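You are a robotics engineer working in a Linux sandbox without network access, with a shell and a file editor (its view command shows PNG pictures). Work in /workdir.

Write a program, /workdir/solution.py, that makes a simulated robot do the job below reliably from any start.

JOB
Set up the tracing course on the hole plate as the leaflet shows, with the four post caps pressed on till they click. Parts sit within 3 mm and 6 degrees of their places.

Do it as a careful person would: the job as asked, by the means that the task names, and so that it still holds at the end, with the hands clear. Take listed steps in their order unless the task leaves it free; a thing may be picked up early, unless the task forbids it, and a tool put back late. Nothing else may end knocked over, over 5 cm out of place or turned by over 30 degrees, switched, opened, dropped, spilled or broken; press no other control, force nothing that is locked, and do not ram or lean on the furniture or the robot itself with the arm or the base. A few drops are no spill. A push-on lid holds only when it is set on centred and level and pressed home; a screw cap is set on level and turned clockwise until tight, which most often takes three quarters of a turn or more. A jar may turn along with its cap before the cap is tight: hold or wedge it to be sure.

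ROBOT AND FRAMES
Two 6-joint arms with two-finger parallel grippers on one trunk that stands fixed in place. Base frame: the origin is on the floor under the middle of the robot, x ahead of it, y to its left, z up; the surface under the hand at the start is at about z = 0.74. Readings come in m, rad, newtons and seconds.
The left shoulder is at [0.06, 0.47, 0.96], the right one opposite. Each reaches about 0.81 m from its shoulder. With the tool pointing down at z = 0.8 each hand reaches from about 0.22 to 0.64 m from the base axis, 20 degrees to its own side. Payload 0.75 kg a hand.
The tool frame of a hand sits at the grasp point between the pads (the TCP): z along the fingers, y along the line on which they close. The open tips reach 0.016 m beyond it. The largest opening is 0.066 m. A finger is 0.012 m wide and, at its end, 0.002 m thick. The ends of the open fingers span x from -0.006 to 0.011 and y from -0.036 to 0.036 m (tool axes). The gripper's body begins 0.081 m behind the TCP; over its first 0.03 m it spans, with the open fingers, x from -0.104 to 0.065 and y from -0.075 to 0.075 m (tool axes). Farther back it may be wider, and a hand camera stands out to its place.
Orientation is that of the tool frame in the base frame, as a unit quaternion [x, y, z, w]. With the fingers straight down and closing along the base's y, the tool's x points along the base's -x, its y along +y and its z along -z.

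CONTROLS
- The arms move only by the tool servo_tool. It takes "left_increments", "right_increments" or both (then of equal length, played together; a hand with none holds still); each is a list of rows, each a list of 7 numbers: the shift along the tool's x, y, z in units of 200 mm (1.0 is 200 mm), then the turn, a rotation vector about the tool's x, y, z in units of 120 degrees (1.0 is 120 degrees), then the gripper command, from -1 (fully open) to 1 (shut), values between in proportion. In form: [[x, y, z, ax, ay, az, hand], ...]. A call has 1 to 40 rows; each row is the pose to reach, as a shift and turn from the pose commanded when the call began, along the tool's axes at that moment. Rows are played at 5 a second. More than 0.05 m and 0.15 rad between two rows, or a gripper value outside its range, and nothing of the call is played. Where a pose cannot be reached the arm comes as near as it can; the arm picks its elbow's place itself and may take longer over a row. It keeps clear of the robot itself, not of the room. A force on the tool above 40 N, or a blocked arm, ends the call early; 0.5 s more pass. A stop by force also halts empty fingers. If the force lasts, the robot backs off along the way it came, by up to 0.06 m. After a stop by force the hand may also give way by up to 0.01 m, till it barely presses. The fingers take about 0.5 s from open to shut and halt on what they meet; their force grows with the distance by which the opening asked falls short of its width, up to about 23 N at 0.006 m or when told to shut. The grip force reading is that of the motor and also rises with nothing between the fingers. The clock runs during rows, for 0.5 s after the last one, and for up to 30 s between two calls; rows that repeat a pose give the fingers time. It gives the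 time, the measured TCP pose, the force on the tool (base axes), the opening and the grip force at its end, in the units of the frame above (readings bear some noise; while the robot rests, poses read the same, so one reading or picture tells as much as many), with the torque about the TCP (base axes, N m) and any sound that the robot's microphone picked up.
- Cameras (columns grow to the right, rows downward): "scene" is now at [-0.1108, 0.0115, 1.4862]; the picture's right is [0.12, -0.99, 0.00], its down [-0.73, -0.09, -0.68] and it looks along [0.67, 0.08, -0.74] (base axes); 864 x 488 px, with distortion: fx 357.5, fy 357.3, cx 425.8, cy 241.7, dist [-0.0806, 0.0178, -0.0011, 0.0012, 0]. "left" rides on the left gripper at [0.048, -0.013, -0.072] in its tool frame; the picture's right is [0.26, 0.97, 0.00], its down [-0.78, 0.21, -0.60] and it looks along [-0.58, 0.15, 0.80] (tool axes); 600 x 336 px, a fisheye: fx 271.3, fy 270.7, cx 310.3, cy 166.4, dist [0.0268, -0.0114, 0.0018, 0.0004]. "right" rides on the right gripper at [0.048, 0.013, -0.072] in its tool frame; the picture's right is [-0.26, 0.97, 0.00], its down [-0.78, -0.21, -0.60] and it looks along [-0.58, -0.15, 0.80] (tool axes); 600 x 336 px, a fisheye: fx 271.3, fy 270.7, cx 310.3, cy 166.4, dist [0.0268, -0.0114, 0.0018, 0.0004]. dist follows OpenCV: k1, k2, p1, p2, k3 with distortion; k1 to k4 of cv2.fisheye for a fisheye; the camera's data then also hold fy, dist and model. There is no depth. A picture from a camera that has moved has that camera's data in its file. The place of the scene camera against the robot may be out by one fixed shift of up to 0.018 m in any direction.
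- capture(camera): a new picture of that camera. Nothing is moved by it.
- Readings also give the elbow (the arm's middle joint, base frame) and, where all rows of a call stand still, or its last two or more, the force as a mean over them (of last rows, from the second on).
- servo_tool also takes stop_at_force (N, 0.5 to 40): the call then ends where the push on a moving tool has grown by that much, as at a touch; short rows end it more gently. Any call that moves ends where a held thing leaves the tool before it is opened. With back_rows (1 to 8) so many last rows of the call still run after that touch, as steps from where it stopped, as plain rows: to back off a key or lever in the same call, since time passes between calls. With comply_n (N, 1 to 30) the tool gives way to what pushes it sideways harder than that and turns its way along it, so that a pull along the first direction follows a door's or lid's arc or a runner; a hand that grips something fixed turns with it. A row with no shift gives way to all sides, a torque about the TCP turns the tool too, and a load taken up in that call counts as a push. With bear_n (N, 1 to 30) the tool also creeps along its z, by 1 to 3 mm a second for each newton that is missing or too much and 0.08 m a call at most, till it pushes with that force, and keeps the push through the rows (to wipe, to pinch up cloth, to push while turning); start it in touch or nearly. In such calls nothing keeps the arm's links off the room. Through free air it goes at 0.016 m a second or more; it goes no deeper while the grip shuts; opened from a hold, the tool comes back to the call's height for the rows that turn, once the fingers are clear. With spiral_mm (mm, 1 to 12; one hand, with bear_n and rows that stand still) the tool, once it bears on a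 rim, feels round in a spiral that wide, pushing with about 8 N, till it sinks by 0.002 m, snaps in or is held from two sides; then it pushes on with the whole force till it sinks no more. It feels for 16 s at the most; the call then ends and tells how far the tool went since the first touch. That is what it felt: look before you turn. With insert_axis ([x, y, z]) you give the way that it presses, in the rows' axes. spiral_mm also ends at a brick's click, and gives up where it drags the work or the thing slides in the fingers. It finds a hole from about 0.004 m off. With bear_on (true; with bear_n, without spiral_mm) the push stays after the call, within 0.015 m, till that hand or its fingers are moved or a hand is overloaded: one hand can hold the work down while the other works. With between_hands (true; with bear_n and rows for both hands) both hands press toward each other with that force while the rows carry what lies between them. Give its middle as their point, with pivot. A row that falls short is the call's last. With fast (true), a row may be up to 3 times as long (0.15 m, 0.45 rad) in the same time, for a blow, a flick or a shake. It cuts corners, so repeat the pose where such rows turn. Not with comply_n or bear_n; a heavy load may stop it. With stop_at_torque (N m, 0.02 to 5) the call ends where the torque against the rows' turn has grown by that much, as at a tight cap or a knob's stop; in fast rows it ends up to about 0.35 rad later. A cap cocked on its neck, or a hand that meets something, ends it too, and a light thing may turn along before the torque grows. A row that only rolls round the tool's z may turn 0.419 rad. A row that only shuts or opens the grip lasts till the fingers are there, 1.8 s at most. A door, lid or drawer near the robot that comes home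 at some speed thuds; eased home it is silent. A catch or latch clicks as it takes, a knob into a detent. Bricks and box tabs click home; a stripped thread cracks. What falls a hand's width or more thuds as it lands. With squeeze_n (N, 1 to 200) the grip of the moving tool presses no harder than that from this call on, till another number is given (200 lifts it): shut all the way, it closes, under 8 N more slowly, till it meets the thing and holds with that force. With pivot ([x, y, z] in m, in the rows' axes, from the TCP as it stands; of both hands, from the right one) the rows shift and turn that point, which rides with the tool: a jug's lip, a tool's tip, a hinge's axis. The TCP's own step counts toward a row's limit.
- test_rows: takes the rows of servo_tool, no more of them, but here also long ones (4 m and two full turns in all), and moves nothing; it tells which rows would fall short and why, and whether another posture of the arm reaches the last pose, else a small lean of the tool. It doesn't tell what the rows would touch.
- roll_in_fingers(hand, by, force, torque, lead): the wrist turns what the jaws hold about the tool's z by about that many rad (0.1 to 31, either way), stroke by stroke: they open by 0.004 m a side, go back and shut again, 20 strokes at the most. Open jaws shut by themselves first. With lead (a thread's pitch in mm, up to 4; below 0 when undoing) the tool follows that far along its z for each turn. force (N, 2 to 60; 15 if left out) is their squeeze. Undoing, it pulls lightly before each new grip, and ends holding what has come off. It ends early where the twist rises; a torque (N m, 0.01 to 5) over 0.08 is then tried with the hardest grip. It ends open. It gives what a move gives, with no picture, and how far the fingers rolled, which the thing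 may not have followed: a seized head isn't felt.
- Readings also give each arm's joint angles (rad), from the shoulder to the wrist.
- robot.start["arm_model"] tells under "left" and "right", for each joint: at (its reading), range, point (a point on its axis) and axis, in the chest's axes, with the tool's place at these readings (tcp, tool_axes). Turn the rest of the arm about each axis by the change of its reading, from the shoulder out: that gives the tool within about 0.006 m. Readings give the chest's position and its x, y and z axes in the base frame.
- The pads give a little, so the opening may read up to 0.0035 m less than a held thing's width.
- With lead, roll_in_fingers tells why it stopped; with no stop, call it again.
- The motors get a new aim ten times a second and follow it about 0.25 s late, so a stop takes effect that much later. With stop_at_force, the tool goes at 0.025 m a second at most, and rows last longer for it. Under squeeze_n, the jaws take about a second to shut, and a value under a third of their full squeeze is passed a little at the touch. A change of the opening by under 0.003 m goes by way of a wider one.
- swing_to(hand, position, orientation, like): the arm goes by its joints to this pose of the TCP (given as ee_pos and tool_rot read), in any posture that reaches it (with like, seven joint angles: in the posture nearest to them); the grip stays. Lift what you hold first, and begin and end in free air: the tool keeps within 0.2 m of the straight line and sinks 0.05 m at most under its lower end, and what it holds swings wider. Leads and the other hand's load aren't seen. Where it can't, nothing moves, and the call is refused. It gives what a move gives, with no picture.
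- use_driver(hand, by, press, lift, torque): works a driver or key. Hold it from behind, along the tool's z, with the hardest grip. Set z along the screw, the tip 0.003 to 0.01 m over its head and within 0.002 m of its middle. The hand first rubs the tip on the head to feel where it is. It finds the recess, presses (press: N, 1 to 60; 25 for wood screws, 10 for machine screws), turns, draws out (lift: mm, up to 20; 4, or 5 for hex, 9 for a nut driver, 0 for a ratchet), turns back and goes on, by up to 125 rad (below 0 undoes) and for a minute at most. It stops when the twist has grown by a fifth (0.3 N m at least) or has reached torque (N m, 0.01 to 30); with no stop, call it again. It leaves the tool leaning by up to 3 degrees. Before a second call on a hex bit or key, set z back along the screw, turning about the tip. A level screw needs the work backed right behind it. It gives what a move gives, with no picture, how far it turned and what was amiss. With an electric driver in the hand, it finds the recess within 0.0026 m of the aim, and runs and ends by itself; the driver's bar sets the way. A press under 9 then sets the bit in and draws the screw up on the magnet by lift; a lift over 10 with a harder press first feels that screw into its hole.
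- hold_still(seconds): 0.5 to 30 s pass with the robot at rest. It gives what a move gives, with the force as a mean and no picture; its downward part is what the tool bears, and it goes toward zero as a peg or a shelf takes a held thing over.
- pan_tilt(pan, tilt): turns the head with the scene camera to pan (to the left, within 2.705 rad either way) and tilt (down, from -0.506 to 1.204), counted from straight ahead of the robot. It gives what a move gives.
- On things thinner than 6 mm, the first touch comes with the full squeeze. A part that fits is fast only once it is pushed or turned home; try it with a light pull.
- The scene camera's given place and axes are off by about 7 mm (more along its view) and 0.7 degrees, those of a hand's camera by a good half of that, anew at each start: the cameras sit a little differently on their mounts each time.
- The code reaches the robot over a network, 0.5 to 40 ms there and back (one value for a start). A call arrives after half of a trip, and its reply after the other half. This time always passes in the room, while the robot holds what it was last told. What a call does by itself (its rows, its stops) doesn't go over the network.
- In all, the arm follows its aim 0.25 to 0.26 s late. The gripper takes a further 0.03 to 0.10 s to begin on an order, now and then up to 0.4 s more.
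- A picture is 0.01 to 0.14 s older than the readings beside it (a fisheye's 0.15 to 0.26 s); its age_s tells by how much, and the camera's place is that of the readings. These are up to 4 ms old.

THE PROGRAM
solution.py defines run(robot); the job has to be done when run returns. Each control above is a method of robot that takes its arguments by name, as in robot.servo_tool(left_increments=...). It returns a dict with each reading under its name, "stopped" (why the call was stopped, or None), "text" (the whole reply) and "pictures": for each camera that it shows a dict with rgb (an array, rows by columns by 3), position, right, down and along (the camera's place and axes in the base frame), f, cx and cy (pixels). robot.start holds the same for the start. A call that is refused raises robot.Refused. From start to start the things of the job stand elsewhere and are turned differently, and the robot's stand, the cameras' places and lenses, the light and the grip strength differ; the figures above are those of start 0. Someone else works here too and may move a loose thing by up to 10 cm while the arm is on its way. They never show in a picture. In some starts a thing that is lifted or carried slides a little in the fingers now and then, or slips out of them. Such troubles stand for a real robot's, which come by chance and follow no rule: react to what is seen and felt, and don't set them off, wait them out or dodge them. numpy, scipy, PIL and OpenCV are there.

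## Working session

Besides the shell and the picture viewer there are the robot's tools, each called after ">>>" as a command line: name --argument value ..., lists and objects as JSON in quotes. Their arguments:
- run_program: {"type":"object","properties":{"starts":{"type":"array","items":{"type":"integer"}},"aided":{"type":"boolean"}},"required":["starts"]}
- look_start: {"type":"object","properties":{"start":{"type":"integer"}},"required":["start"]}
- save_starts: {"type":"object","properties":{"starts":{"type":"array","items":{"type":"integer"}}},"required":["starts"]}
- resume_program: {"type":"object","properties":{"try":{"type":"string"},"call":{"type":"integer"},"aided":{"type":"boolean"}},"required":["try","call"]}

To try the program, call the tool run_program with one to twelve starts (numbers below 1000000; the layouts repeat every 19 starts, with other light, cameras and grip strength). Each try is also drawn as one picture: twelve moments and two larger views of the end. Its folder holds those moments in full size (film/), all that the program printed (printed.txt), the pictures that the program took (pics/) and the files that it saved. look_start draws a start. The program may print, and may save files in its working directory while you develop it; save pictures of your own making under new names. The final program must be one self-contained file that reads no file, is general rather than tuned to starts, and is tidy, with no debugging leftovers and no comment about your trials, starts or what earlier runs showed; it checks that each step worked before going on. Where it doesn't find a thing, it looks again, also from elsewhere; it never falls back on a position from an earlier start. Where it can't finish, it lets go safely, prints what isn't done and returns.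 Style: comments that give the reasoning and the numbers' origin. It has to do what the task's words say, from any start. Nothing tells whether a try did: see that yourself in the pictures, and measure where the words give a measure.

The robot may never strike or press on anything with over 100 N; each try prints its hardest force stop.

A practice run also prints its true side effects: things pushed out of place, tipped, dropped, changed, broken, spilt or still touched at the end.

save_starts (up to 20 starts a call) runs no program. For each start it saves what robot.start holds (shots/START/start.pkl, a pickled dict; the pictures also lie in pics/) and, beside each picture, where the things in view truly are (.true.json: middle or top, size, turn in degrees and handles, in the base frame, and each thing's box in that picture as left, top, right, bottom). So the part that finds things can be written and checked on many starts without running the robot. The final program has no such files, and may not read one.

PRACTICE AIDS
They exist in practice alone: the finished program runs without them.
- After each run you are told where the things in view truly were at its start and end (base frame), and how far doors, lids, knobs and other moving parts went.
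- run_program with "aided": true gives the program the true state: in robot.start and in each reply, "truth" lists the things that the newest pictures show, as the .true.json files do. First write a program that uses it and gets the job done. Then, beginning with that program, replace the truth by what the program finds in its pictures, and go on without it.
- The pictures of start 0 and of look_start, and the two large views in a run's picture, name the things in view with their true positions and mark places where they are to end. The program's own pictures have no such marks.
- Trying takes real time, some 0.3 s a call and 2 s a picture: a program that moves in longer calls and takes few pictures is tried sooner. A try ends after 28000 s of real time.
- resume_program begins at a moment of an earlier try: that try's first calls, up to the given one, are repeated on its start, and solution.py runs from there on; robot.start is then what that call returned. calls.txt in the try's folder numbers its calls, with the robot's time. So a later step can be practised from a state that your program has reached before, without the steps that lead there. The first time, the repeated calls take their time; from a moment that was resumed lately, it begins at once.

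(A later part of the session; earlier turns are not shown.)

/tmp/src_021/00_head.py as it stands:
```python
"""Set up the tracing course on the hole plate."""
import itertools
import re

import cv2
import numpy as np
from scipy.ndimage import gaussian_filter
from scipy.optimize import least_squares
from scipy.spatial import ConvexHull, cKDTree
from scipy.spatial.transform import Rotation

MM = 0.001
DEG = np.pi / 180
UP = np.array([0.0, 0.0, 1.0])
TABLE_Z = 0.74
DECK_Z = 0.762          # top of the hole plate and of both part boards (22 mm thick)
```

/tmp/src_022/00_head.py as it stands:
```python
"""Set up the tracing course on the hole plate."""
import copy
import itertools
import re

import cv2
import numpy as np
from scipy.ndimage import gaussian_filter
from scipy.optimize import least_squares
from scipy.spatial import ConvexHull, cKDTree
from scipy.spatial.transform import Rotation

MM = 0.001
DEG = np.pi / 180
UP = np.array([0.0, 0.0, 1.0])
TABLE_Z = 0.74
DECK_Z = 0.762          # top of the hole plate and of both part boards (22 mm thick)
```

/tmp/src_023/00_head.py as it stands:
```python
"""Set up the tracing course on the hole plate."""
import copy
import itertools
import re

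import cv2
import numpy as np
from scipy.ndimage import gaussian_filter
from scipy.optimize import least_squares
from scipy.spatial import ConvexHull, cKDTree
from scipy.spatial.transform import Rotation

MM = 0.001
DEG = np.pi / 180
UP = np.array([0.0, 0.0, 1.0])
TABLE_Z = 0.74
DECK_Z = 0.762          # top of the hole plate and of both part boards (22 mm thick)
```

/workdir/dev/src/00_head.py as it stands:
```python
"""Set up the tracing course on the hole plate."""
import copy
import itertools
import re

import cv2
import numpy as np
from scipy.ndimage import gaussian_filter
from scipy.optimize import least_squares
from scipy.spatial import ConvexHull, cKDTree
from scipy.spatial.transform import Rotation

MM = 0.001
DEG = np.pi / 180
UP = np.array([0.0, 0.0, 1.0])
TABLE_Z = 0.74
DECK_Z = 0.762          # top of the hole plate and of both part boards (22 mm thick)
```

```bash
cd /workdir/dev; sed -n 1,260p src/80_work.py 
```

```text
# ---------------------------------------------------------------- looking round

def facing(side, point, tilt, turn=0.0):
    """Tool axes that lean by tilt away from the shoulder towards a point, turned by turn."""
    return tool_axes(heading(point - shoulder(side)) + turn, tilt)


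def vantage(arm, point, distance):
    """A comfortable pose from which the hand's camera has a point in front of the fingers."""
    for tilt in (0, -0.15, 0.15, -0.3, 0.3, 0.45, 0.6, 0.75):
        axes = facing(arm.side, point, tilt)
        sight = axes @ unit([-0.28, -0.08 * SIDES[arm.side], 0.96])
        tool = Pose(point - distance * sight - axes @ arm.cal.mount.p, axes)
        tool = tool.shifted(1.02 * inward(tool))
        if strain(arm.cal, tool) < 0.8:
            break
    return tool


class Lookout:
    """Gets to know the arms and the bench."""

    # Tilt, turn and distance of the views that calibrate an arm; between them all joints move.
    CALIBRATION_VIEWS = [(0.1, 0, 0.22), (0.0, -0.9, 0.14), (0.45, -0.6, 0.12), (0.5, 0, 0.25),
                         (0.45, 0.6, 0.12), (0.0, 0.9, 0.14), (-0.25, 0, 0.16), (0.25, 0, 0.1)]
    # In front of the fingers a view covers 0.15 m by 0.5 m, so these show all that is in reach twice.
    SWEEP = {side: [(x, ys[0]) for x in (0.27, 0.39, 0.51, 0.62)] + [(x, ys[1]) for x in (0.59, 0.48, 0.37, 0.25)]
             for side, ys in (('right', (-0.43, -0.2)), ('left', (0.3, 0.05)))}

    def __init__(self, robot):
        self.robot = robot
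        self.arms = {side: Arm(robot, side) for side in SIDES}
        self.bench = None
        self.doubts = []            # where a closer look did not bear out a find

    @property
    def height(self):
        return self.bench.safe_height() if self.bench else 0.87

    def use(self, side):
        """One arm works at a time, with the other one parked."""
        for other in self.arms.values():
            if other.side != side:
                other.park(self.height)
        return self.arms.get(side)

    def plate_from_afar(self):
        """The plate to within a few centimetres, by the head's camera."""
        self.use(None)
        for pan, tilt in ((-0.1, 0.9), (0.25, 0.75), (-0.4, 1.05)):
            self.robot.pan_tilt(pan=pan, tilt=tilt)
            picture = self.robot.capture(camera='scene')['pictures']['scene']
            plate = find_plate(View(picture, given_camera(picture)))
            if plate is not None:
                return plate
        raise Mishap('the hole plate is not to be seen')

    def circle(self, arm, plate):
        """Views of the plate from all round, each with the arm's motor angles."""
        for tilt, turn, distance in self.CALIBRATION_VIEWS:
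            axes = facing(arm.side, plate.p, tilt, turn)
            tool = Pose(plate.p - distance * axes @ arm.cal.mount.R[:, 2], axes)
            tool.p[2] = max(tool.p[2], 0.89)
            for _ in range(30):
                if strain(arm.cal, tool) > 1:
                    tool.p += 0.01 * unit((shoulder(arm.side) - tool.p) * [1, 1, 0])
            arm.travel(tool, self.height)
            yield arm.look(), arm.q

    def calibrate(self):
        """Both hands look at the plate's holes; that gives their errors and its place."""
        plate, sightings, views = self.plate_from_afar(), [], []
        for side, arm in self.arms.items():
            arm.cal = Calibration(side)
        for side in SIDES:
            arm, count = self.use(side), 0
            shots = [(match_holes(view, plate, 0.08), view, q) for view, q in self.circle(arm, plate)]
            # The pattern repeats, so the view with most of it comes first; the others then have to agree.
            for match, view, q in sorted(shots, key=lambda shot: -len(shot[0][0]) if shot[0] else 0):
                view.pose = arm.cal.tool(q) * arm.cal.mount
                match = match_holes(view, plate, 0.025) if count else match
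                if match and (count == 0 or np.linalg.norm(match[2].p - view.pose.p) < 0.025):
                    sightings.append((side, q, plate.inv() * match[2]))
                    views.append(view)
                    plate, count = calibrate(self.arms, plate, sightings), count + 1
            if count < 5 or np.abs(arm.cal.x / Calibration.SPREAD).max() > 4.5:
                raise Mishap(f'the {side} hand does not make out the holes of the plate')
        for view, (_, _, camera) in zip(views, sightings):
            view.pose = plate * camera
        self.bench = Bench(right_way_round(views, plate))

    def sweep(self, shift):
        views = []
        for side in sorted(SIDES, key=lambda side: self.arms[side].parked):
            arm = self.use(side)
            for x, y in self.SWEEP[side]:
                arm.travel(vantage(arm, np.array([x, y, TABLE_Z]) + shift, 0.28), self.height)
                views.append(arm.look())
        return views

    def follow_plate(self, views):
        """Finds the plate in these views; if it is far from where it was, the head's camera helps."""
        bench = self.bench
        near = sorted(views, key=lambda view: np.linalg.norm(view.pose.p + [0.1, 0, 0] - bench.plate.p))[:4]
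        for far in (False, True):
            guess = self.plate_from_afar() if far else bench.plate
            found = [plate for plate in (plate_in(view, guess, 0.05) for view in near) if plate is not None]
            for plate in found:
                if sum(np.linalg.norm(plate.p - other.p) < 6 * MM for other in found) > max(1, len(found) / 2):
                    return bench.move_plate(right_way_round(near, plate) if far else plate)
        raise Mishap('the hole plate is not to be seen')

    def survey(self, shift=np.zeros(3)):
        """Looks the whole bench over: checks the loose parts known so far and seeks the others."""
        bench, views = self.bench, self.sweep(shift)
        self.follow_plate(views)
        survey = Survey(views, bench, self.doubts)
        bench.boards = survey.boards()
        bench.front = survey.front_edge()
        for part in list(bench.parts):
            if bench.on_plate(part.pose) and part.kind.pegged and bench.socket(part.kind, part.pose):
                if not survey.is_filled(part.pose.p):
                    bench.parts.remove(part)
            elif part.step is None and not bench.on_stems(part.kind, part.pose):
                part.pose, score = refine(views, part.kind, part.pose)
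                if score < FOUND or part.kind is CAP:       # a cap that fell over would still fit its old pose
                    bench.parts.remove(part)
        # The steel parts come last, when all that could be taken for them is accounted for.
        for kind in (ARCH, WAVE, ZIGZAG, START_CONE, FINISH_CONE, BALL, TEACH, CAP, RING, POST):
            lacking = sum(step.kind is kind for step in COURSE) - sum(part.kind is kind for part in bench.parts)
            if lacking:
                bench.parts += survey.find(kind, bench.parts, lacking)
        bench.complete()
        return survey


# ---------------------------------------------------------------- handling a part

EMPTY = 0.8 * MM    # shut on nothing, the fingers read less than this
SEEN = 0.38         # likeness that confirms a part where it is expected: it scores 0.5 to 0.8, bare ground under 0.3


def spot(view, kind, pose, reach):
    """A part's pose in one close view, if it is within reach of pose; else None."""
    guesses, fits = [pose], []
    if kind.pegged and not is_upright(pose):        # from afar it looks much the same end for end
        middle = pose.to_world(kind.middle * UP)
        guesses.append(Pose(middle, rot_z(np.pi)) * Pose(-middle) * pose)
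    for guess in guesses:
        shifts, scores = score_grid([view], kind, guess, reach, 1.2 * MM)
        guess = guess.shifted(shifts[np.argmax(scores - 0.05 * np.sum(shifts ** 2, axis=1) / reach ** 2)])
        spread = play(kind, guess) * ([0.5, 0.5, 0.4, 1, 1, 0.4] if kind.family == 'contour' else 0.6)
        fits.append(fit_shape([view], shape_at(kind, guess), guess, spread)[0])
    scores = [score_at([view], kind, fit) for fit in fits]
    return fits[int(np.argmax(scores))] if max(scores) > SEEN else None


def spot_in_hand(view, tool, kind, grip, held):
    """The pose of the held part in the tool's frame. It may have slid along the pads or swung between them.

    A cap or a ring is too squat to show a swing, and a wire leaves a contour some play in all ways.
    """
    squat, best = kind.height < 0.02, (-np.inf, held)
    slides = level_grid((-7 * MM, 7.5 * MM), (-10 * MM, 10.5 * MM), 0, 1 * MM).reshape(-1, 3)[:, [0, 2, 1]]
    # A slide along the line of sight hardly shows, so it takes more to make us believe in one.
    lengths = np.linalg.norm(slides, axis=1) + np.abs(slides @ unit(PAD - tool.to_local(view.pose.p)))
    swings = [0] if squat else [0, 4, -4, 8, -8, 13, -13, 18, -18]
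    for swing, twist in np.array(list(itertools.product(swings, [0, 5, -5] if grip.on_wire else [0]))) * DEG:
        swung = Pose(PAD, rot_y(swing)) * Pose(-PAD) * held * Pose(grip.pad, rot_z(twist)) * Pose(-grip.pad)
        scores = likeness(view, kind, tool * swung, slides @ tool.R.T)[0]
        scores -= 0.01 * lengths / MM + 0.025 * np.sqrt((abs(swing) + abs(twist)) / (4 * DEG))
        if scores.max() > best[0]:
            best = (scores.max(), swung.shifted(slides[scores.argmax()]))
    spread = np.array([1.5 * MM, 1.5 * MM, 1.2 * MM, 1.2 * DEG, (1 if squat else 3) * DEG, 1.2 * DEG * (kind.family == 'contour')])
    if grip.on_wire:
        spread *= [1.5, 2, 1, 2, 1, 2]
    return tool.inv() * fit_shape([view], kind.shape, tool * best[1], spread, (6, 4, 3, 2, 1.5))[0]


def levelled(pose):
    return Pose(pose.p, rot_z(heading(pose.R[:, 0])))


class Carry:
    """One leg of a part's way: picking it up, carrying it and putting it down."""

    def __init__(self, lookout, part, leg, step=None):
        self.bench, self.height, self.doubts = lookout.bench, lookout.height, lookout.doubts
        self.part, self.kind, self.leg, self.grip, self.step = part, part.kind, leg, leg.grip, step
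        self.arm = lookout.use(leg.side)
        self.arm.clicked, self.arm.yaw_slack = False, (0.4 if part.kind.family == 'contour' else 2) * DEG
        self.held = None            # the part's pose in the tool's frame
        self.aloft = False          # whether the part would fall if the fingers opened
        self.lens = None            # any view from this hand, to work out what others would show
        self.on_plate = self.bench.on_plate(leg.target)
        self.local = self.bench.plate.inv() * leg.target
        self.neighbours = self.bench.assembly(leg.target) if self.on_plate else None
        self.sink = self.bench.socket(self.kind, leg.target)        # from the first touch to the seat
        self.stir = 0 if self.kind.pegged else 2.2 * MM             # a peg that is stirred would drag the plate

    def forget(self, why):
        """Takes the part off the map, so that it is sought anew."""
        self.doubts.append(self.part.middle)
        self.bench.parts.remove(self.part)
        raise Mishap(f'the {self.kind.name} {why}')

    def approach(self):
        """Puts the open fingers round the part; False if it has shifted enough to call for a new plan."""
        arm, leg, kind, grip = self.arm, self.leg, self.kind, self.grip.pose
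        arm.travel(arm.backed_off(leg.source * grip, self.height), self.height, leg.openings[0])
        self.lens = arm.look()
        pose = spot(self.lens, kind, leg.source, 0.01)
        if pose is None:
            self.forget('is not where it was')
        self.part.pose = pose
        if np.linalg.norm(pose.p - leg.source.p) > 6 * MM:
            return False
        arm.travel(self.grip.entry(pose * grip), self.height)
        if self.grip.on_wire:
            arm.line(self.grip.entry(pose * grip), 0.01)
        for _ in range(4):
            arm.settle(pose * grip, PAD, 1.1 * MM)
            pose = spot(arm.look(), kind, pose, 4 * MM)
            if pose is None:
                self.forget('is not where it was')
            self.part.pose = pose
            off = np.abs((pose * grip).to_local(arm.tool.to_world(PAD)) - PAD)
            if np.all(off < [2.2 * MM, 1.6 * MM, 2.5 * MM]):
                return True
        raise Mishap(f'the {kind.name} is not between the fingers')

    def take(self):
        """Closes the fingers; that centres the part between the pads and squares it to them."""
        arm, grip = self.arm, self.grip
        held = arm.tool.inv() * self.part.pose
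        axes = rot_y(heading((held.R @ grip.pose.R)[[2, 0], 2])) @ grip.pose.R.T
        self.held = Pose(held.to_world(grip.pad) * [1, 0, 1] - axes @ grip.pad, axes)
        arm.set_opening(0)
        if not self.is_firm():
            self.forget('was not there for the fingers to take')

    def is_firm(self):
        """The pads give, so the opening reads up to 3.5 mm less than the part's width."""
        return max(self.grip.width - 5 * MM, EMPTY) < self.arm.gap < self.grip.width + 2 * MM

    @property
    def swing(self):
        """How far the part is turned in the fingers from the planned grip."""
        return np.linalg.norm(vec_of(self.held.R @ self.grip.pose.R))

    def aim(self, seat, above=0.0):
        return seat.shifted(above * UP) * self.held.inv()

    def look(self):
        """Sees how the part sits in the hand; returns the view, with the part masked out."""
        arm = self.arm
        view = arm.look()
        if not self.is_firm():
```

```bash
cd /workdir/dev; sed -n 261,510p src/80_work.py; cat dlog.py 
```

```text
            raise Mishap(f'the {self.kind.name} has slipped from the grip')
        self.held = spot_in_hand(view, arm.tool, self.kind, self.grip, self.held)
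        arm.load = self.held.to_world(self.kind.skin)
        if self.swing > 18 * DEG or score_at([view], self.kind, arm.tool * self.held) < SEEN - 0.13:
            raise Mishap(f'the {self.kind.name} does not sit in the fingers as it should')
        view.free[cv2.dilate(paint(view, self.kind.shape.pieces, arm.tool * self.held), disc(2)) > 0] = 0
        return view

    def by_neighbours(self, view, seat):
        """The seat as the parts already in place round it show it; None if they do not.

        A right fit finds over 0.4 of their outline, a wrong one under 0.3.
        """
        if self.neighbours is not None:
            spread = np.array([1.2 * MM, 1.2 * MM, 0.8 * MM, 0.2 * DEG, 0.2 * DEG, 0.3 * DEG])
            seat, found = fit_shape([view], self.neighbours, seat, spread, (5, 3, 2, 1.5))
            if found > 0.38:
                return seat
        return None

    def seat_in(self, view):
        """The seat by a close view, in which the plate's holes and parts show up the arm's last errors."""
        if not self.on_plate:
            return self.leg.target
        plate, holes = plate_close_up(view, self.bench.plate)
        seat = plate * self.local
        return levelled(seat.towards(self.by_neighbours(view, seat) or seat, 1 / (1 + len(holes) ** 2 / 5)))

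    def overviews(self, tool, part=None):
        """Safe poses near a tool pose; first those that show most holes of the plate, and the part if given."""
        arm, bench, lens = self.arm, self.bench, self.lens
        hand = paint(lens, fingers(arm.gap), lens.pose * arm.cal.mount.inv())
        if self.held is not None:
            hand |= paint(lens, self.kind.shape.pieces, lens.pose * arm.cal.mount.inv() * self.held)
        clear = np.uint8(cv2.dilate(hand, disc(10)) == 0)
        clear[:10] = 0
        holes = bench.plate.to_world(HOLE_POINTS)
        others = [other for other in bench.parts if bench.on_plate(other.pose) and other is not self.part]
        level = rot_z(heading(tool.R[:, 1]))
        ranked = []
        for across, back, rise in itertools.product((0, -0.04, 0.04), (0, -0.03, 0.03, 0.06), (0, 0.04)):
            pose = arm.backed_off(tool, bench.safe_height() + rise).shifted(level @ [across, back, 0])
            camera = within_reach(arm.side, pose) * arm.cal.mount
            seen = sample(clear, lens.project(holes, camera), cv2.INTER_NEAREST) > 0
            for other in others:
                seen &= ~other.kind.shape.hides(other.pose.to_local(holes), other.pose.to_local(camera.p))
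            merit = min(seen.sum(), 7) - 25 * np.linalg.norm([across, back, rise])
            if part is not None:
                skin = part.pose.to_world(part.kind.skin)
                merit += 12 * sample(clear, lens.project(skin, camera), cv2.INTER_NEAREST).mean()
            ranked.append((merit, pose))
        return [pose for _, pose in sorted(ranked, key=lambda entry: -entry[0])]

    def check_plate(self):
        """Makes sure from a safe height that the plate is still there, and follows small shifts of it."""
        bench, seat = self.bench, self.leg.target
        for tool in self.overviews(self.aim(seat))[:3]:
            self.arm.travel(tool, self.height)
            view = self.look()
            plate = plate_in(view, bench.plate, 0.025)
            if plate is None and self.by_neighbours(view, seat):
                return
            if plate is not None and np.linalg.norm((plate * self.local).p - seat.p) < 0.02:
                return bench.move_plate(plate)
        raise Mishap('the hole plate is not where it was')

    def bring(self):
        """Lifts the part and carries it to just above its seat; returns that seat."""
        arm, seat = self.arm, self.leg.target
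        self.aloft, arm.load = True, self.held.to_world(self.kind.skin)
        arm.line(arm.tool.shifted(0.024 * UP), 0.008)
        if self.on_plate:
            self.check_plate()
            seat = self.bench.plate * self.local
        arm.travel(self.aim(seat), self.height)
        arm.settle(self.aim(seat, self.sink + 0.012), self.held.p, 2.5 * MM)
        return self.seat_in(self.look())

    def ends(self, seat):
        """Where the held part's peg or holes are, in the seat's frame."""
        return (seat.inv() * self.arm.tool * self.held).to_world(self.kind.ends)

    def feel_in(self, seat, sink):
        """Lets the part down from just above its hole or stems; True if it gets a good way in."""
        arm = self.arm
        if self.kind.family != 'contour':
            arm.lower(self.aim(seat, sink - 6 * MM), self.held.p, 4, 5 * MM, self.stir)
            return arm.clicked or self.ends(seat)[0, 2] < sink - 3 * MM
        # A bar with one end on a tip swings in the fingers under 2 N, too little to feel, and from
        # 5 degrees on it binds on the other stem. So it goes down in small steps, watched by the camera.
        top, held_up = self.ends(seat)[:, 2].max(), False
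        for _ in range(14):
            if held_up:     # stirring frees the joints of their friction, and that lets the hand down too
                arm.nudge(self.aim(seat), self.held.p, 0.8 * MM, max(arm.bearing(), 0), self.stir)
            else:
                arm.nudge(self.aim(seat), self.held.p, 2.2 * MM)
            self.look()
            heights = self.ends(seat)[:, 2]
            if heights.max() < sink - 5 * MM:
                return True
            if np.ptp(heights) > 8 * MM or arm.bearing() > 7:
                break
            top, held_up = heights.max(), top - 0.8 * MM < heights.max() < sink + 3 * MM
        return False

    def press(self, seat):
        """Lowers the part till it rests; True if that is on its seat.

        Heights are known to about 2 mm, those of a bar's ends to 5 mm while the hand bears on it.
        """
        self.arm.lower(self.aim(seat, -2.5 * MM), self.held.p, 4, 6 * MM)
        if self.kind.family == 'contour':
            self.look()
        heights = self.ends(seat)[:, 2]
        return self.arm.clicked or heights.mean() < 4.5 * MM and heights.max() < 10 * MM

    def unbind(self):
        """Raises the low end of a bar that is askew on a stem; a straight pull would draw the post out."""
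        pose = self.arm.tool * self.held
        skew = np.ptp(pose.to_world(self.kind.ends)[:, 2])
        if is_upright(pose) and skew > 3 * MM:
            self.arm.line(self.aim(levelled(pose), skew / 2), 2 * MM)

    def thread(self, seat, sink, looking):
        """Gets a peg home in its hole or a part home on its stems; returns the seat as it was felt.

        The plate slides under a few newtons, so the part is never dragged over it: it is let down
        gently, and if it does not sink in it is lifted and tried at the likeliest place that is left.
        The chamfers catch a miss of about 1.5 mm, and the seat is mostly known that well.
        """
        arm, span = self.arm, np.arange(-15, 16) * 0.4 * MM
        # The errors that the seat may have: along x, along y, and a twist that moves a bar's ends apart in y.
        x, y, twist = np.meshgrid(span, span, span if self.kind.family == 'contour' else [0], indexing='ij')
        chance = (1 + (x ** 2 + y ** 2 + 2 * twist ** 2) / (2.8 * MM) ** 2) ** -4
        for _ in range(10):
            best = np.unravel_index(gaussian_filter(chance, 2).argmax(), chance.shape)
            trial = seat * Pose([x[best], y[best], 0], rot_z(twist[best] / HOLE_SPAN))
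            arm.settle(self.aim(trial, sink + 4 * MM), self.held.p, 1.3 * MM)
            if self.feel_in(trial, sink):
                felt = levelled(arm.tool * self.held)
                felt.p[2] = seat.p[2]
                if self.press(felt):
                    return felt
            for end, got in zip(self.kind.ends[:, 0], self.ends(seat)):
                miss = np.hypot(x + end - got[0], y + twist * end / HOLE_SPAN - got[1])
                if got[2] < min(sink, self.ends(seat)[:, 2].max()) - 3 * MM:        # this end went in
                    chance *= 0.2 + np.exp(-(miss / (2.2 * MM)) ** 2)
                else:       # it touched down about where it was aimed, and may have slid on from there
                    aimed = np.hypot(x - x[best], y - y[best] + (twist - twist[best]) * end / HOLE_SPAN)
                    chance *= (1 - 0.8 * np.exp(-(miss / (1.5 * MM)) ** 4)) * (1 - 0.5 * np.exp(-(aimed / (1.3 * MM)) ** 2))
            self.unbind()
            arm.line(self.aim(trial, sink + 0.012), 6 * MM)
            view = self.look()
            seat = self.seat_in(view) if looking else seat
            if self.swing > 6 * DEG and tightness(self.bench, self.bench.points(self.part), self.aim(seat), arm.gap) == np.inf:
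                break
        raise Mishap(f'the {self.kind.name} does not go in')

    def click(self, seat):
        """Presses a cap on till it is heard to snap; that takes about 5 N if it is centred."""
        self.arm.lower(self.aim(seat, -8 * MM), self.held.p, 20, 4 * MM, self.stir)
        if self.arm.clicked:
            self.part.pose, self.part.step = self.bench.place(self.step), self.step

    def let_go(self, opening):
        arm = self.arm
        if arm.opening == 0:
            arm.relax()
            arm.set_opening(opening)
        arm.load, self.held = arm.load[:0], None
        entry = self.grip.entry(arm.tool)
        arm.line(entry, 0.01)
        arm.line(entry.shifted(0.015 * UP), 0.01)

    def inspect(self, tool):
        """Looks at the part that was put down from this pose of the tool; True if it is on its seat."""
        arm, kind, bench = self.arm, self.kind, self.bench
        arm.travel(self.overviews(tool, self.part)[0], bench.safe_height())
        view = arm.look()
        if self.on_plate:
            bench.move_plate(plate_in(view, bench.plate, 0.015) or bench.plate)
        seat = self.seat_in(view)
        if not self.sink:
            pose = spot(view, kind, seat, 8 * MM)
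            self.part.pose = pose or seat
            return pose is not None
        # In a hole or on stems it can only be too high. The camera tells a rise of 4 mm, though not by much.
        rises = np.arange(-2 * MM, self.sink + 4 * MM, 1 * MM)
        scores = np.array([score_at([view], kind, seat.shifted(rise * UP)) for rise in rises]) - 0.05 * (rises > 3.5 * MM)
        rise = rises[scores.argmax()] * (rises[scores.argmax()] > 3.5 * MM)
        self.part.pose = (bench.plate * self.local).shifted(rise * UP)
        return scores.max() > SEEN - 0.05 and rise == 0

    def run(self):
        if not self.approach():
            return
        self.take()
        part, seat = self.part, self.leg.target
        off = part.pose.p - seat.p
        if self.step and is_upright(part.pose) and np.hypot(*off[:2]) < 3 * MM and off[2] < self.sink - 3 * MM:
            # It is in already and only has to be pressed home; a pull on a cap would draw out its post.
            seat = levelled(part.pose.shifted(-off[2] * UP))
            self.press(seat)
        elif self.sink:
            seat = self.thread(self.bring(), self.sink, True)
        else:
            seat = self.bring()
            self.arm.settle(self.aim(seat, 5 * MM), self.held.p, 1.5 * MM)
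            self.press(seat)
        self.aloft, part.pose = False, seat
        if self.kind is CAP and self.step:
            self.click(seat)
        tool = self.arm.tool
        self.let_go(self.leg.openings[1])
        seated = self.inspect(tool)
        if self.step and (part.step if self.kind is CAP else seated):
            part.pose, part.step = self.bench.place(self.step), self.step
        elif self.step or not seated:
            raise Mishap(f'the {self.kind.name} is not home')

    def put_back(self):
        """Sets the part down by touch where it came from; one that has slipped may hang much lower."""
        arm, home = self.arm, self.part.pose
        sink, slack = self.bench.socket(self.kind, home), 0 if self.is_firm() else 0.065
        self.unbind()
        arm.travel(self.aim(home), self.height + slack)
        if sink and not slack:
            arm.settle(self.aim(home, sink + 0.011), self.held.p, 3 * MM)
            self.thread(home, sink, False)
        else:
            arm.settle(self.aim(home, slack + 0.015), self.held.p, 3 * MM)
            arm.lower(self.aim(home, -2.5 * MM), self.held.p, 3, 6 * MM)

    def give_up(self):
        """After a mishap: what is still held is put back, and the hand is lifted clear."""
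        arm = self.arm
        try:
            if self.aloft:
                arm.set_opening(0)
                if arm.gap > EMPTY:
                    self.put_back()
        finally:
            self.let_go(max(*self.leg.openings, self.kind.width + 9 * MM))
            arm.line(arm.raised(arm.tool, self.height), 0.015)


# ======== development logging (not part of the final program)
import pickle, sys, time, traceback
np.set_printoptions(precision=1, suppress=True, linewidth=200)
SHOTS=[]; EVENTS=[]; JOB=[None]; NOW={}
_log=open('log.txt','w')
def L(*a): print(*a,file=_log,flush=True)
def mm(v): return (np.asarray(v)/MM).round(1)
def PP(p): return None if p is None else (p.p.copy(),p.R.copy())
def wrapm(cls,name,after):
    f=getattr(cls,name)
    def g(self,*a,**k):
        r=f(self,*a,**k); after(self,r,*a,**k); return r
    setattr(cls,name,g)
_View=View.__init__
def _vi(self,picture,pose,white=1.0): _View(self,picture,pose,white); self.pic=dict(picture,rgb=cv2.imencode('.jpg',np.asarray(picture['rgb'])[...,::-1],[1,97,cv2.IMWRITE_JPEG_SAMPLING_FACTOR,cv2.IMWRITE_JPEG_SAMPLING_FACTOR_444])[1]); self.white=white
View.__init__=_vi
def _look(a,v):
    v.n=len(SHOTS); SHOTS.append(dict(side=a.side,q=a.q,gap=a.gap,pic=v.pic,white=v.white,cam=PP(v.pose),tool=PP(a.tool),t=a.reply['t'],fits=[],tag=sys._getframe(2).f_code.co_name+':'+sys._getframe(3).f_code.co_name))
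wrapm(Arm,'look',_look)
_take=Arm.take
def _t(self,reply):
    _take(self,reply)
    if reply is not self.robot.start:
        extra=[l for l in reply['text'].split('\n') if not l.startswith(('left_','right_','chest','head','t:','truth')) and 'joints allow' not in l and 'stops so far' not in l]
        if extra: L('      >>',round(reply['t'],1),extra)
Arm.take=_t
_spot=spot
def spot(view,kind,pose,reach):
    global SEEN
    keep=SEEN; SEEN=-1; r=_spot(view,kind,pose,reach); SEEN=keep; sc=score_grid([view],kind,r,0.6*MM,0.6*MM)[1].max()
    SHOTS[view.n]['fits'].append((kind.name,PP(r),PP(pose))); L(f'    #{view.n} spot',mm(r.p-pose.p),(vec_of(r.R@pose.R.T)/DEG).round(1),'%.2f'%sc)
    return r if sc>SEEN else None
_sih=spot_in_hand
def spot_in_hand(view,tool,kind,grip,held):
    r=_sih(view,tool,kind,grip,held); d=held.inv()*r; SHOTS[view.n]['fits'].append((kind.name,PP(tool*r),PP(tool*held)))
    if sys._getframe(2).f_code.co_name=='feel_in':
        c=NOW['c']; S=NOW.get('seat',c.leg.target); E=(S.inv()*tool*r).to_world(kind.ends)/MM; E[:,2]-=c.sink/MM; E[:,0]-=[-60,60]
        FE.append('%s[%.1f,%.1f,%.1f;%.1f,%.1f|%.0f]'%('~'*NOW['stir'],E[:,0].mean(),*E[:,1],*E[:,2],c.arm.bearing())); NOW['n']=view.n; return r
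    L(f'    #{view.n} inhand',mm(d.p),(vec_of(d.R)/DEG).round(1),'%.2f'%likeness(view,kind,tool*r,np.zeros((1,3)))[0][0],'gap',mm(NOW['c'].arm.gap)); return r
_pi=plate_in
def plate_in(view,plate,reach):
    r=_pi(view,plate,reach); L(f'    #{view.n} plate',None if r is None else (mm(r.p-plate.p)[:2],round(float(heading((plate.inv()*r).R[:,0])/DEG),2),len(hole_middles(view,view.pose,r)[0]))); return r
def _bn(c,r,view,seat): NOW['nb']=None if r is None else mm(r.p-seat.p)
wrapm(Carry,'by_neighbours',_bn)
def _si(c,r,view):
    if c.on_plate: L(f'    #{view.n} seat',mm(r.p-(c.bench.plate*c.local).p),'holes',len(hole_middles(view,view.pose,r*c.local.inv())[0]),'nb',NOW.get('nb')); SHOTS[view.n]['seat']=PP(r)
    NOW['seat']=r
wrapm(Carry,'seat_in',_si)
TR=[]; NUDGES=[]; FE=[]
def _fe(c,r,seat,sink):
    if FE: L('      feel',r,'#%d'%NOW['n'],'aim',mm(NOW.get('seat',c.leg.target).to_local(seat.p))[:2],'swing %.0f'%(c.swing/DEG),' '.join(FE)); FE.clear(); TR.clear()
wrapm(Carry,'feel_in',_fe)
def _nd(a,r,goal,point,drop,force=0.0,stir=0):
    m=a.miss(goal,point); TR.append('%.1f,%.1f,%.1f|%.0f'%(*(-m[:3]/MM),a.bearing())+'~'*bool(stir)); NOW['stir']=bool(stir)
    NUDGES.append((a.side,sys._getframe(2).f_code.co_name,a.q,inverse(a.side,a.commanded),a.way.copy(),m,drop,force,a.reply[a.side+'_contact_force']))
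wrapm(Arm,'nudge',_nd)
def _lw(a,r,goal,point,force,step,stir=0):
    who=sys._getframe(2).f_code.co_name; c=NOW['c']; P=a.tool*c.held; S=NOW.get('seat',c.leg.target); G=goal*c.held
    L(f'      {who} aim',S.R.T@mm(G.p-S.p),'got',S.R.T@mm(P.p-S.p),'sink',mm(c.sink),'rot',(vec_of(S.R.T@P.R)/DEG).round(1),'F',np.array(a.reply[a.side+'_contact_force']).round().astype(int),' '.join(TR)); TR.clear()
wrapm(Arm,'lower',_lw)
def _st(a,r,goal,point,slack):
    e=a.miss(goal,point)
    if len(TR)>4 or np.hypot(*e[:2])>slack or e[2]>2*slack or np.linalg.norm(e[3:5])>1.5*DEG: L('      settle rot',-e[3:]/DEG,' '.join(TR))
    TR.clear()
wrapm(Arm,'settle',_st)
def _ci(c,r,lookout,part,leg,step=None):
    NOW['c']=c; NOW.pop('seat',None); a=c.arm; q=lambda P:(inverse(leg.side,P*leg.grip.pose)/DEG).round().astype(int)
    L(f"t={a.reply['t']:.0f} {step.name if step else 'stage '+part.kind.name} {leg.side} tilt {leg.grip.tilt/DEG:.0f} turn {heading(np.cross(leg.grip.pose.R[:,1],UP))/DEG:.0f} pad",mm(leg.grip.pad),'cost %.1f'%(leg.cost-LEG_COST),'from',mm(leg.source.p).round().astype(int),'to',mm(leg.target.p).round().astype(int),'q',q(leg.source),q(leg.target),'open',mm(leg.openings))
wrapm(Carry,'__init__',_ci)
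def _in(c,r,tool):
    n=len(SHOTS)-1; SHOTS[n]['fits'].append((c.kind.name,PP(NOW.get('seat',c.part.pose)),PP(c.part.pose))); L(f'    #{n} check',r,mm(c.part.pose.p-c.leg.target.p))
wrapm(Carry,'inspect',_in)
_rf=refine
def refine(views,kind,pose,spread=None):
    r=_rf(views,kind,pose,spread)
    if sys._getframe(1).f_code.co_name=='review': L('    review',kind.name,'%.2f'%r[1])
    return r
_print=print
def print(*a,**k):
    if a and a[0]=='Looking again:' and not isinstance(a[1],Mishap): L(traceback.format_exc())
    _print(*a,**k)
def _sv(j,r,*a):
    b=j.bench; L('survey #%d'%len(SHOTS),'plate',mm(b.plate.p),round(heading(b.plate.R[:,0])/DEG,1),'front %.3f back %.3f'%(b.front,b.back),'boards',[(mm(x.p[:2]).tolist(),round(float(heading(x.R[:,0])/DEG))) for x in b.boards])
    L('   ','; '.join('%s %s%s'%(p.kind.name[:6],mm(p.pose.p).round().astype(int).tolist(),'' if is_upright(p.pose) else 'L') for p in b.parts if p.step is None))
    EVENTS.append(dict(n=len(SHOTS),plate=PP(b.plate),boards=[PP(x) for x in b.boards],front=b.front,parts=[(p.kind.name,PP(p.pose),p.step and COURSE.index(p.step)) for p in b.parts]))
wrapm(Lookout,'survey',_sv)
def _cal(j,r):
    for s,a in j.arms.items(): L(s,a.cal.x[:6]/DEG,mm(a.cal.x[6:9]),a.cal.x[9:]/DEG)
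wrapm(Lookout,'calibrate',_cal)
wrapm(Lookout,'__init__',lambda j,r,robot: JOB.__setitem__(0,j))
_mi=Mishap.__init__
def _m(self,*a): _mi(self,*a); L('!! MISHAP',*a)
Mishap.__init__=_m
_run=run
def run(robot):
    t0=time.time()
    try: _run(robot)
    except BaseException: L(traceback.format_exc()); print(traceback.format_exc()[-400:])
    finally:
        j=JOB[0]; L('end t=%.0f real %.0f cpu %.0f'%(max(a.reply['t'] for a in j.arms.values()),time.time()-t0,time.process_time()))
        pickle.dump(dict(shots=SHOTS,events=EVENTS,nudges=NUDGES,cal={s:a.cal.x for s,a in j.arms.items()}),open('out.pkl','wb'))
```

```bash
cd /workdir/dev; python3 - <<'E'
import glob,re
for f in sorted(glob.glob('src/*.py')):
    s=open(f).read()
    s=s.strip('\n')+'\n'
    if not f.endswith('00_head.py'): s='\n\n'+s
    open(f,'w').write(s)
E
./mk.sh; awk 'length>120{print FILENAME": "FNR": "length}' src/*.py; ./mk.sh dlog.py; time timeout 550 python3 mock.py 3 0.3 2>&1 | tail -8; tail -3 /tmp/log.txt
```

```text
src/30_plate.py: 160: 123
src/30_plate.py: 176: 121
src/40_arm.py: 207: 122
src/52_parts.py: 31: 122
src/52_parts.py: 61: 121
src/55_fit.py: 72: 123
src/60_bench.py: 85: 123
src/65_plan.py: 167: 123
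src/65_plan.py: 172: 124
src/65_plan.py: 197: 125
src/65_plan.py: 216: 122
src/70_search.py: 67: 126
src/70_search.py: 143: 122
src/70_search.py: 145: 124
src/70_search.py: 212: 121
src/80_work.py: 176: 131
src/80_work.py: 410: 124
src/80_work.py: 415: 127
src/80_work.py: 449: 122
src/90_run.py: 29: 122
The course is set up.
calls 625 t 702.8000000000005
      >> 700.8 ['']
      >> 702.8 ['']
end t=703 real 41 cpu 43
real	0m42.593s
user	0m41.936s
sys	0m0.840s
```

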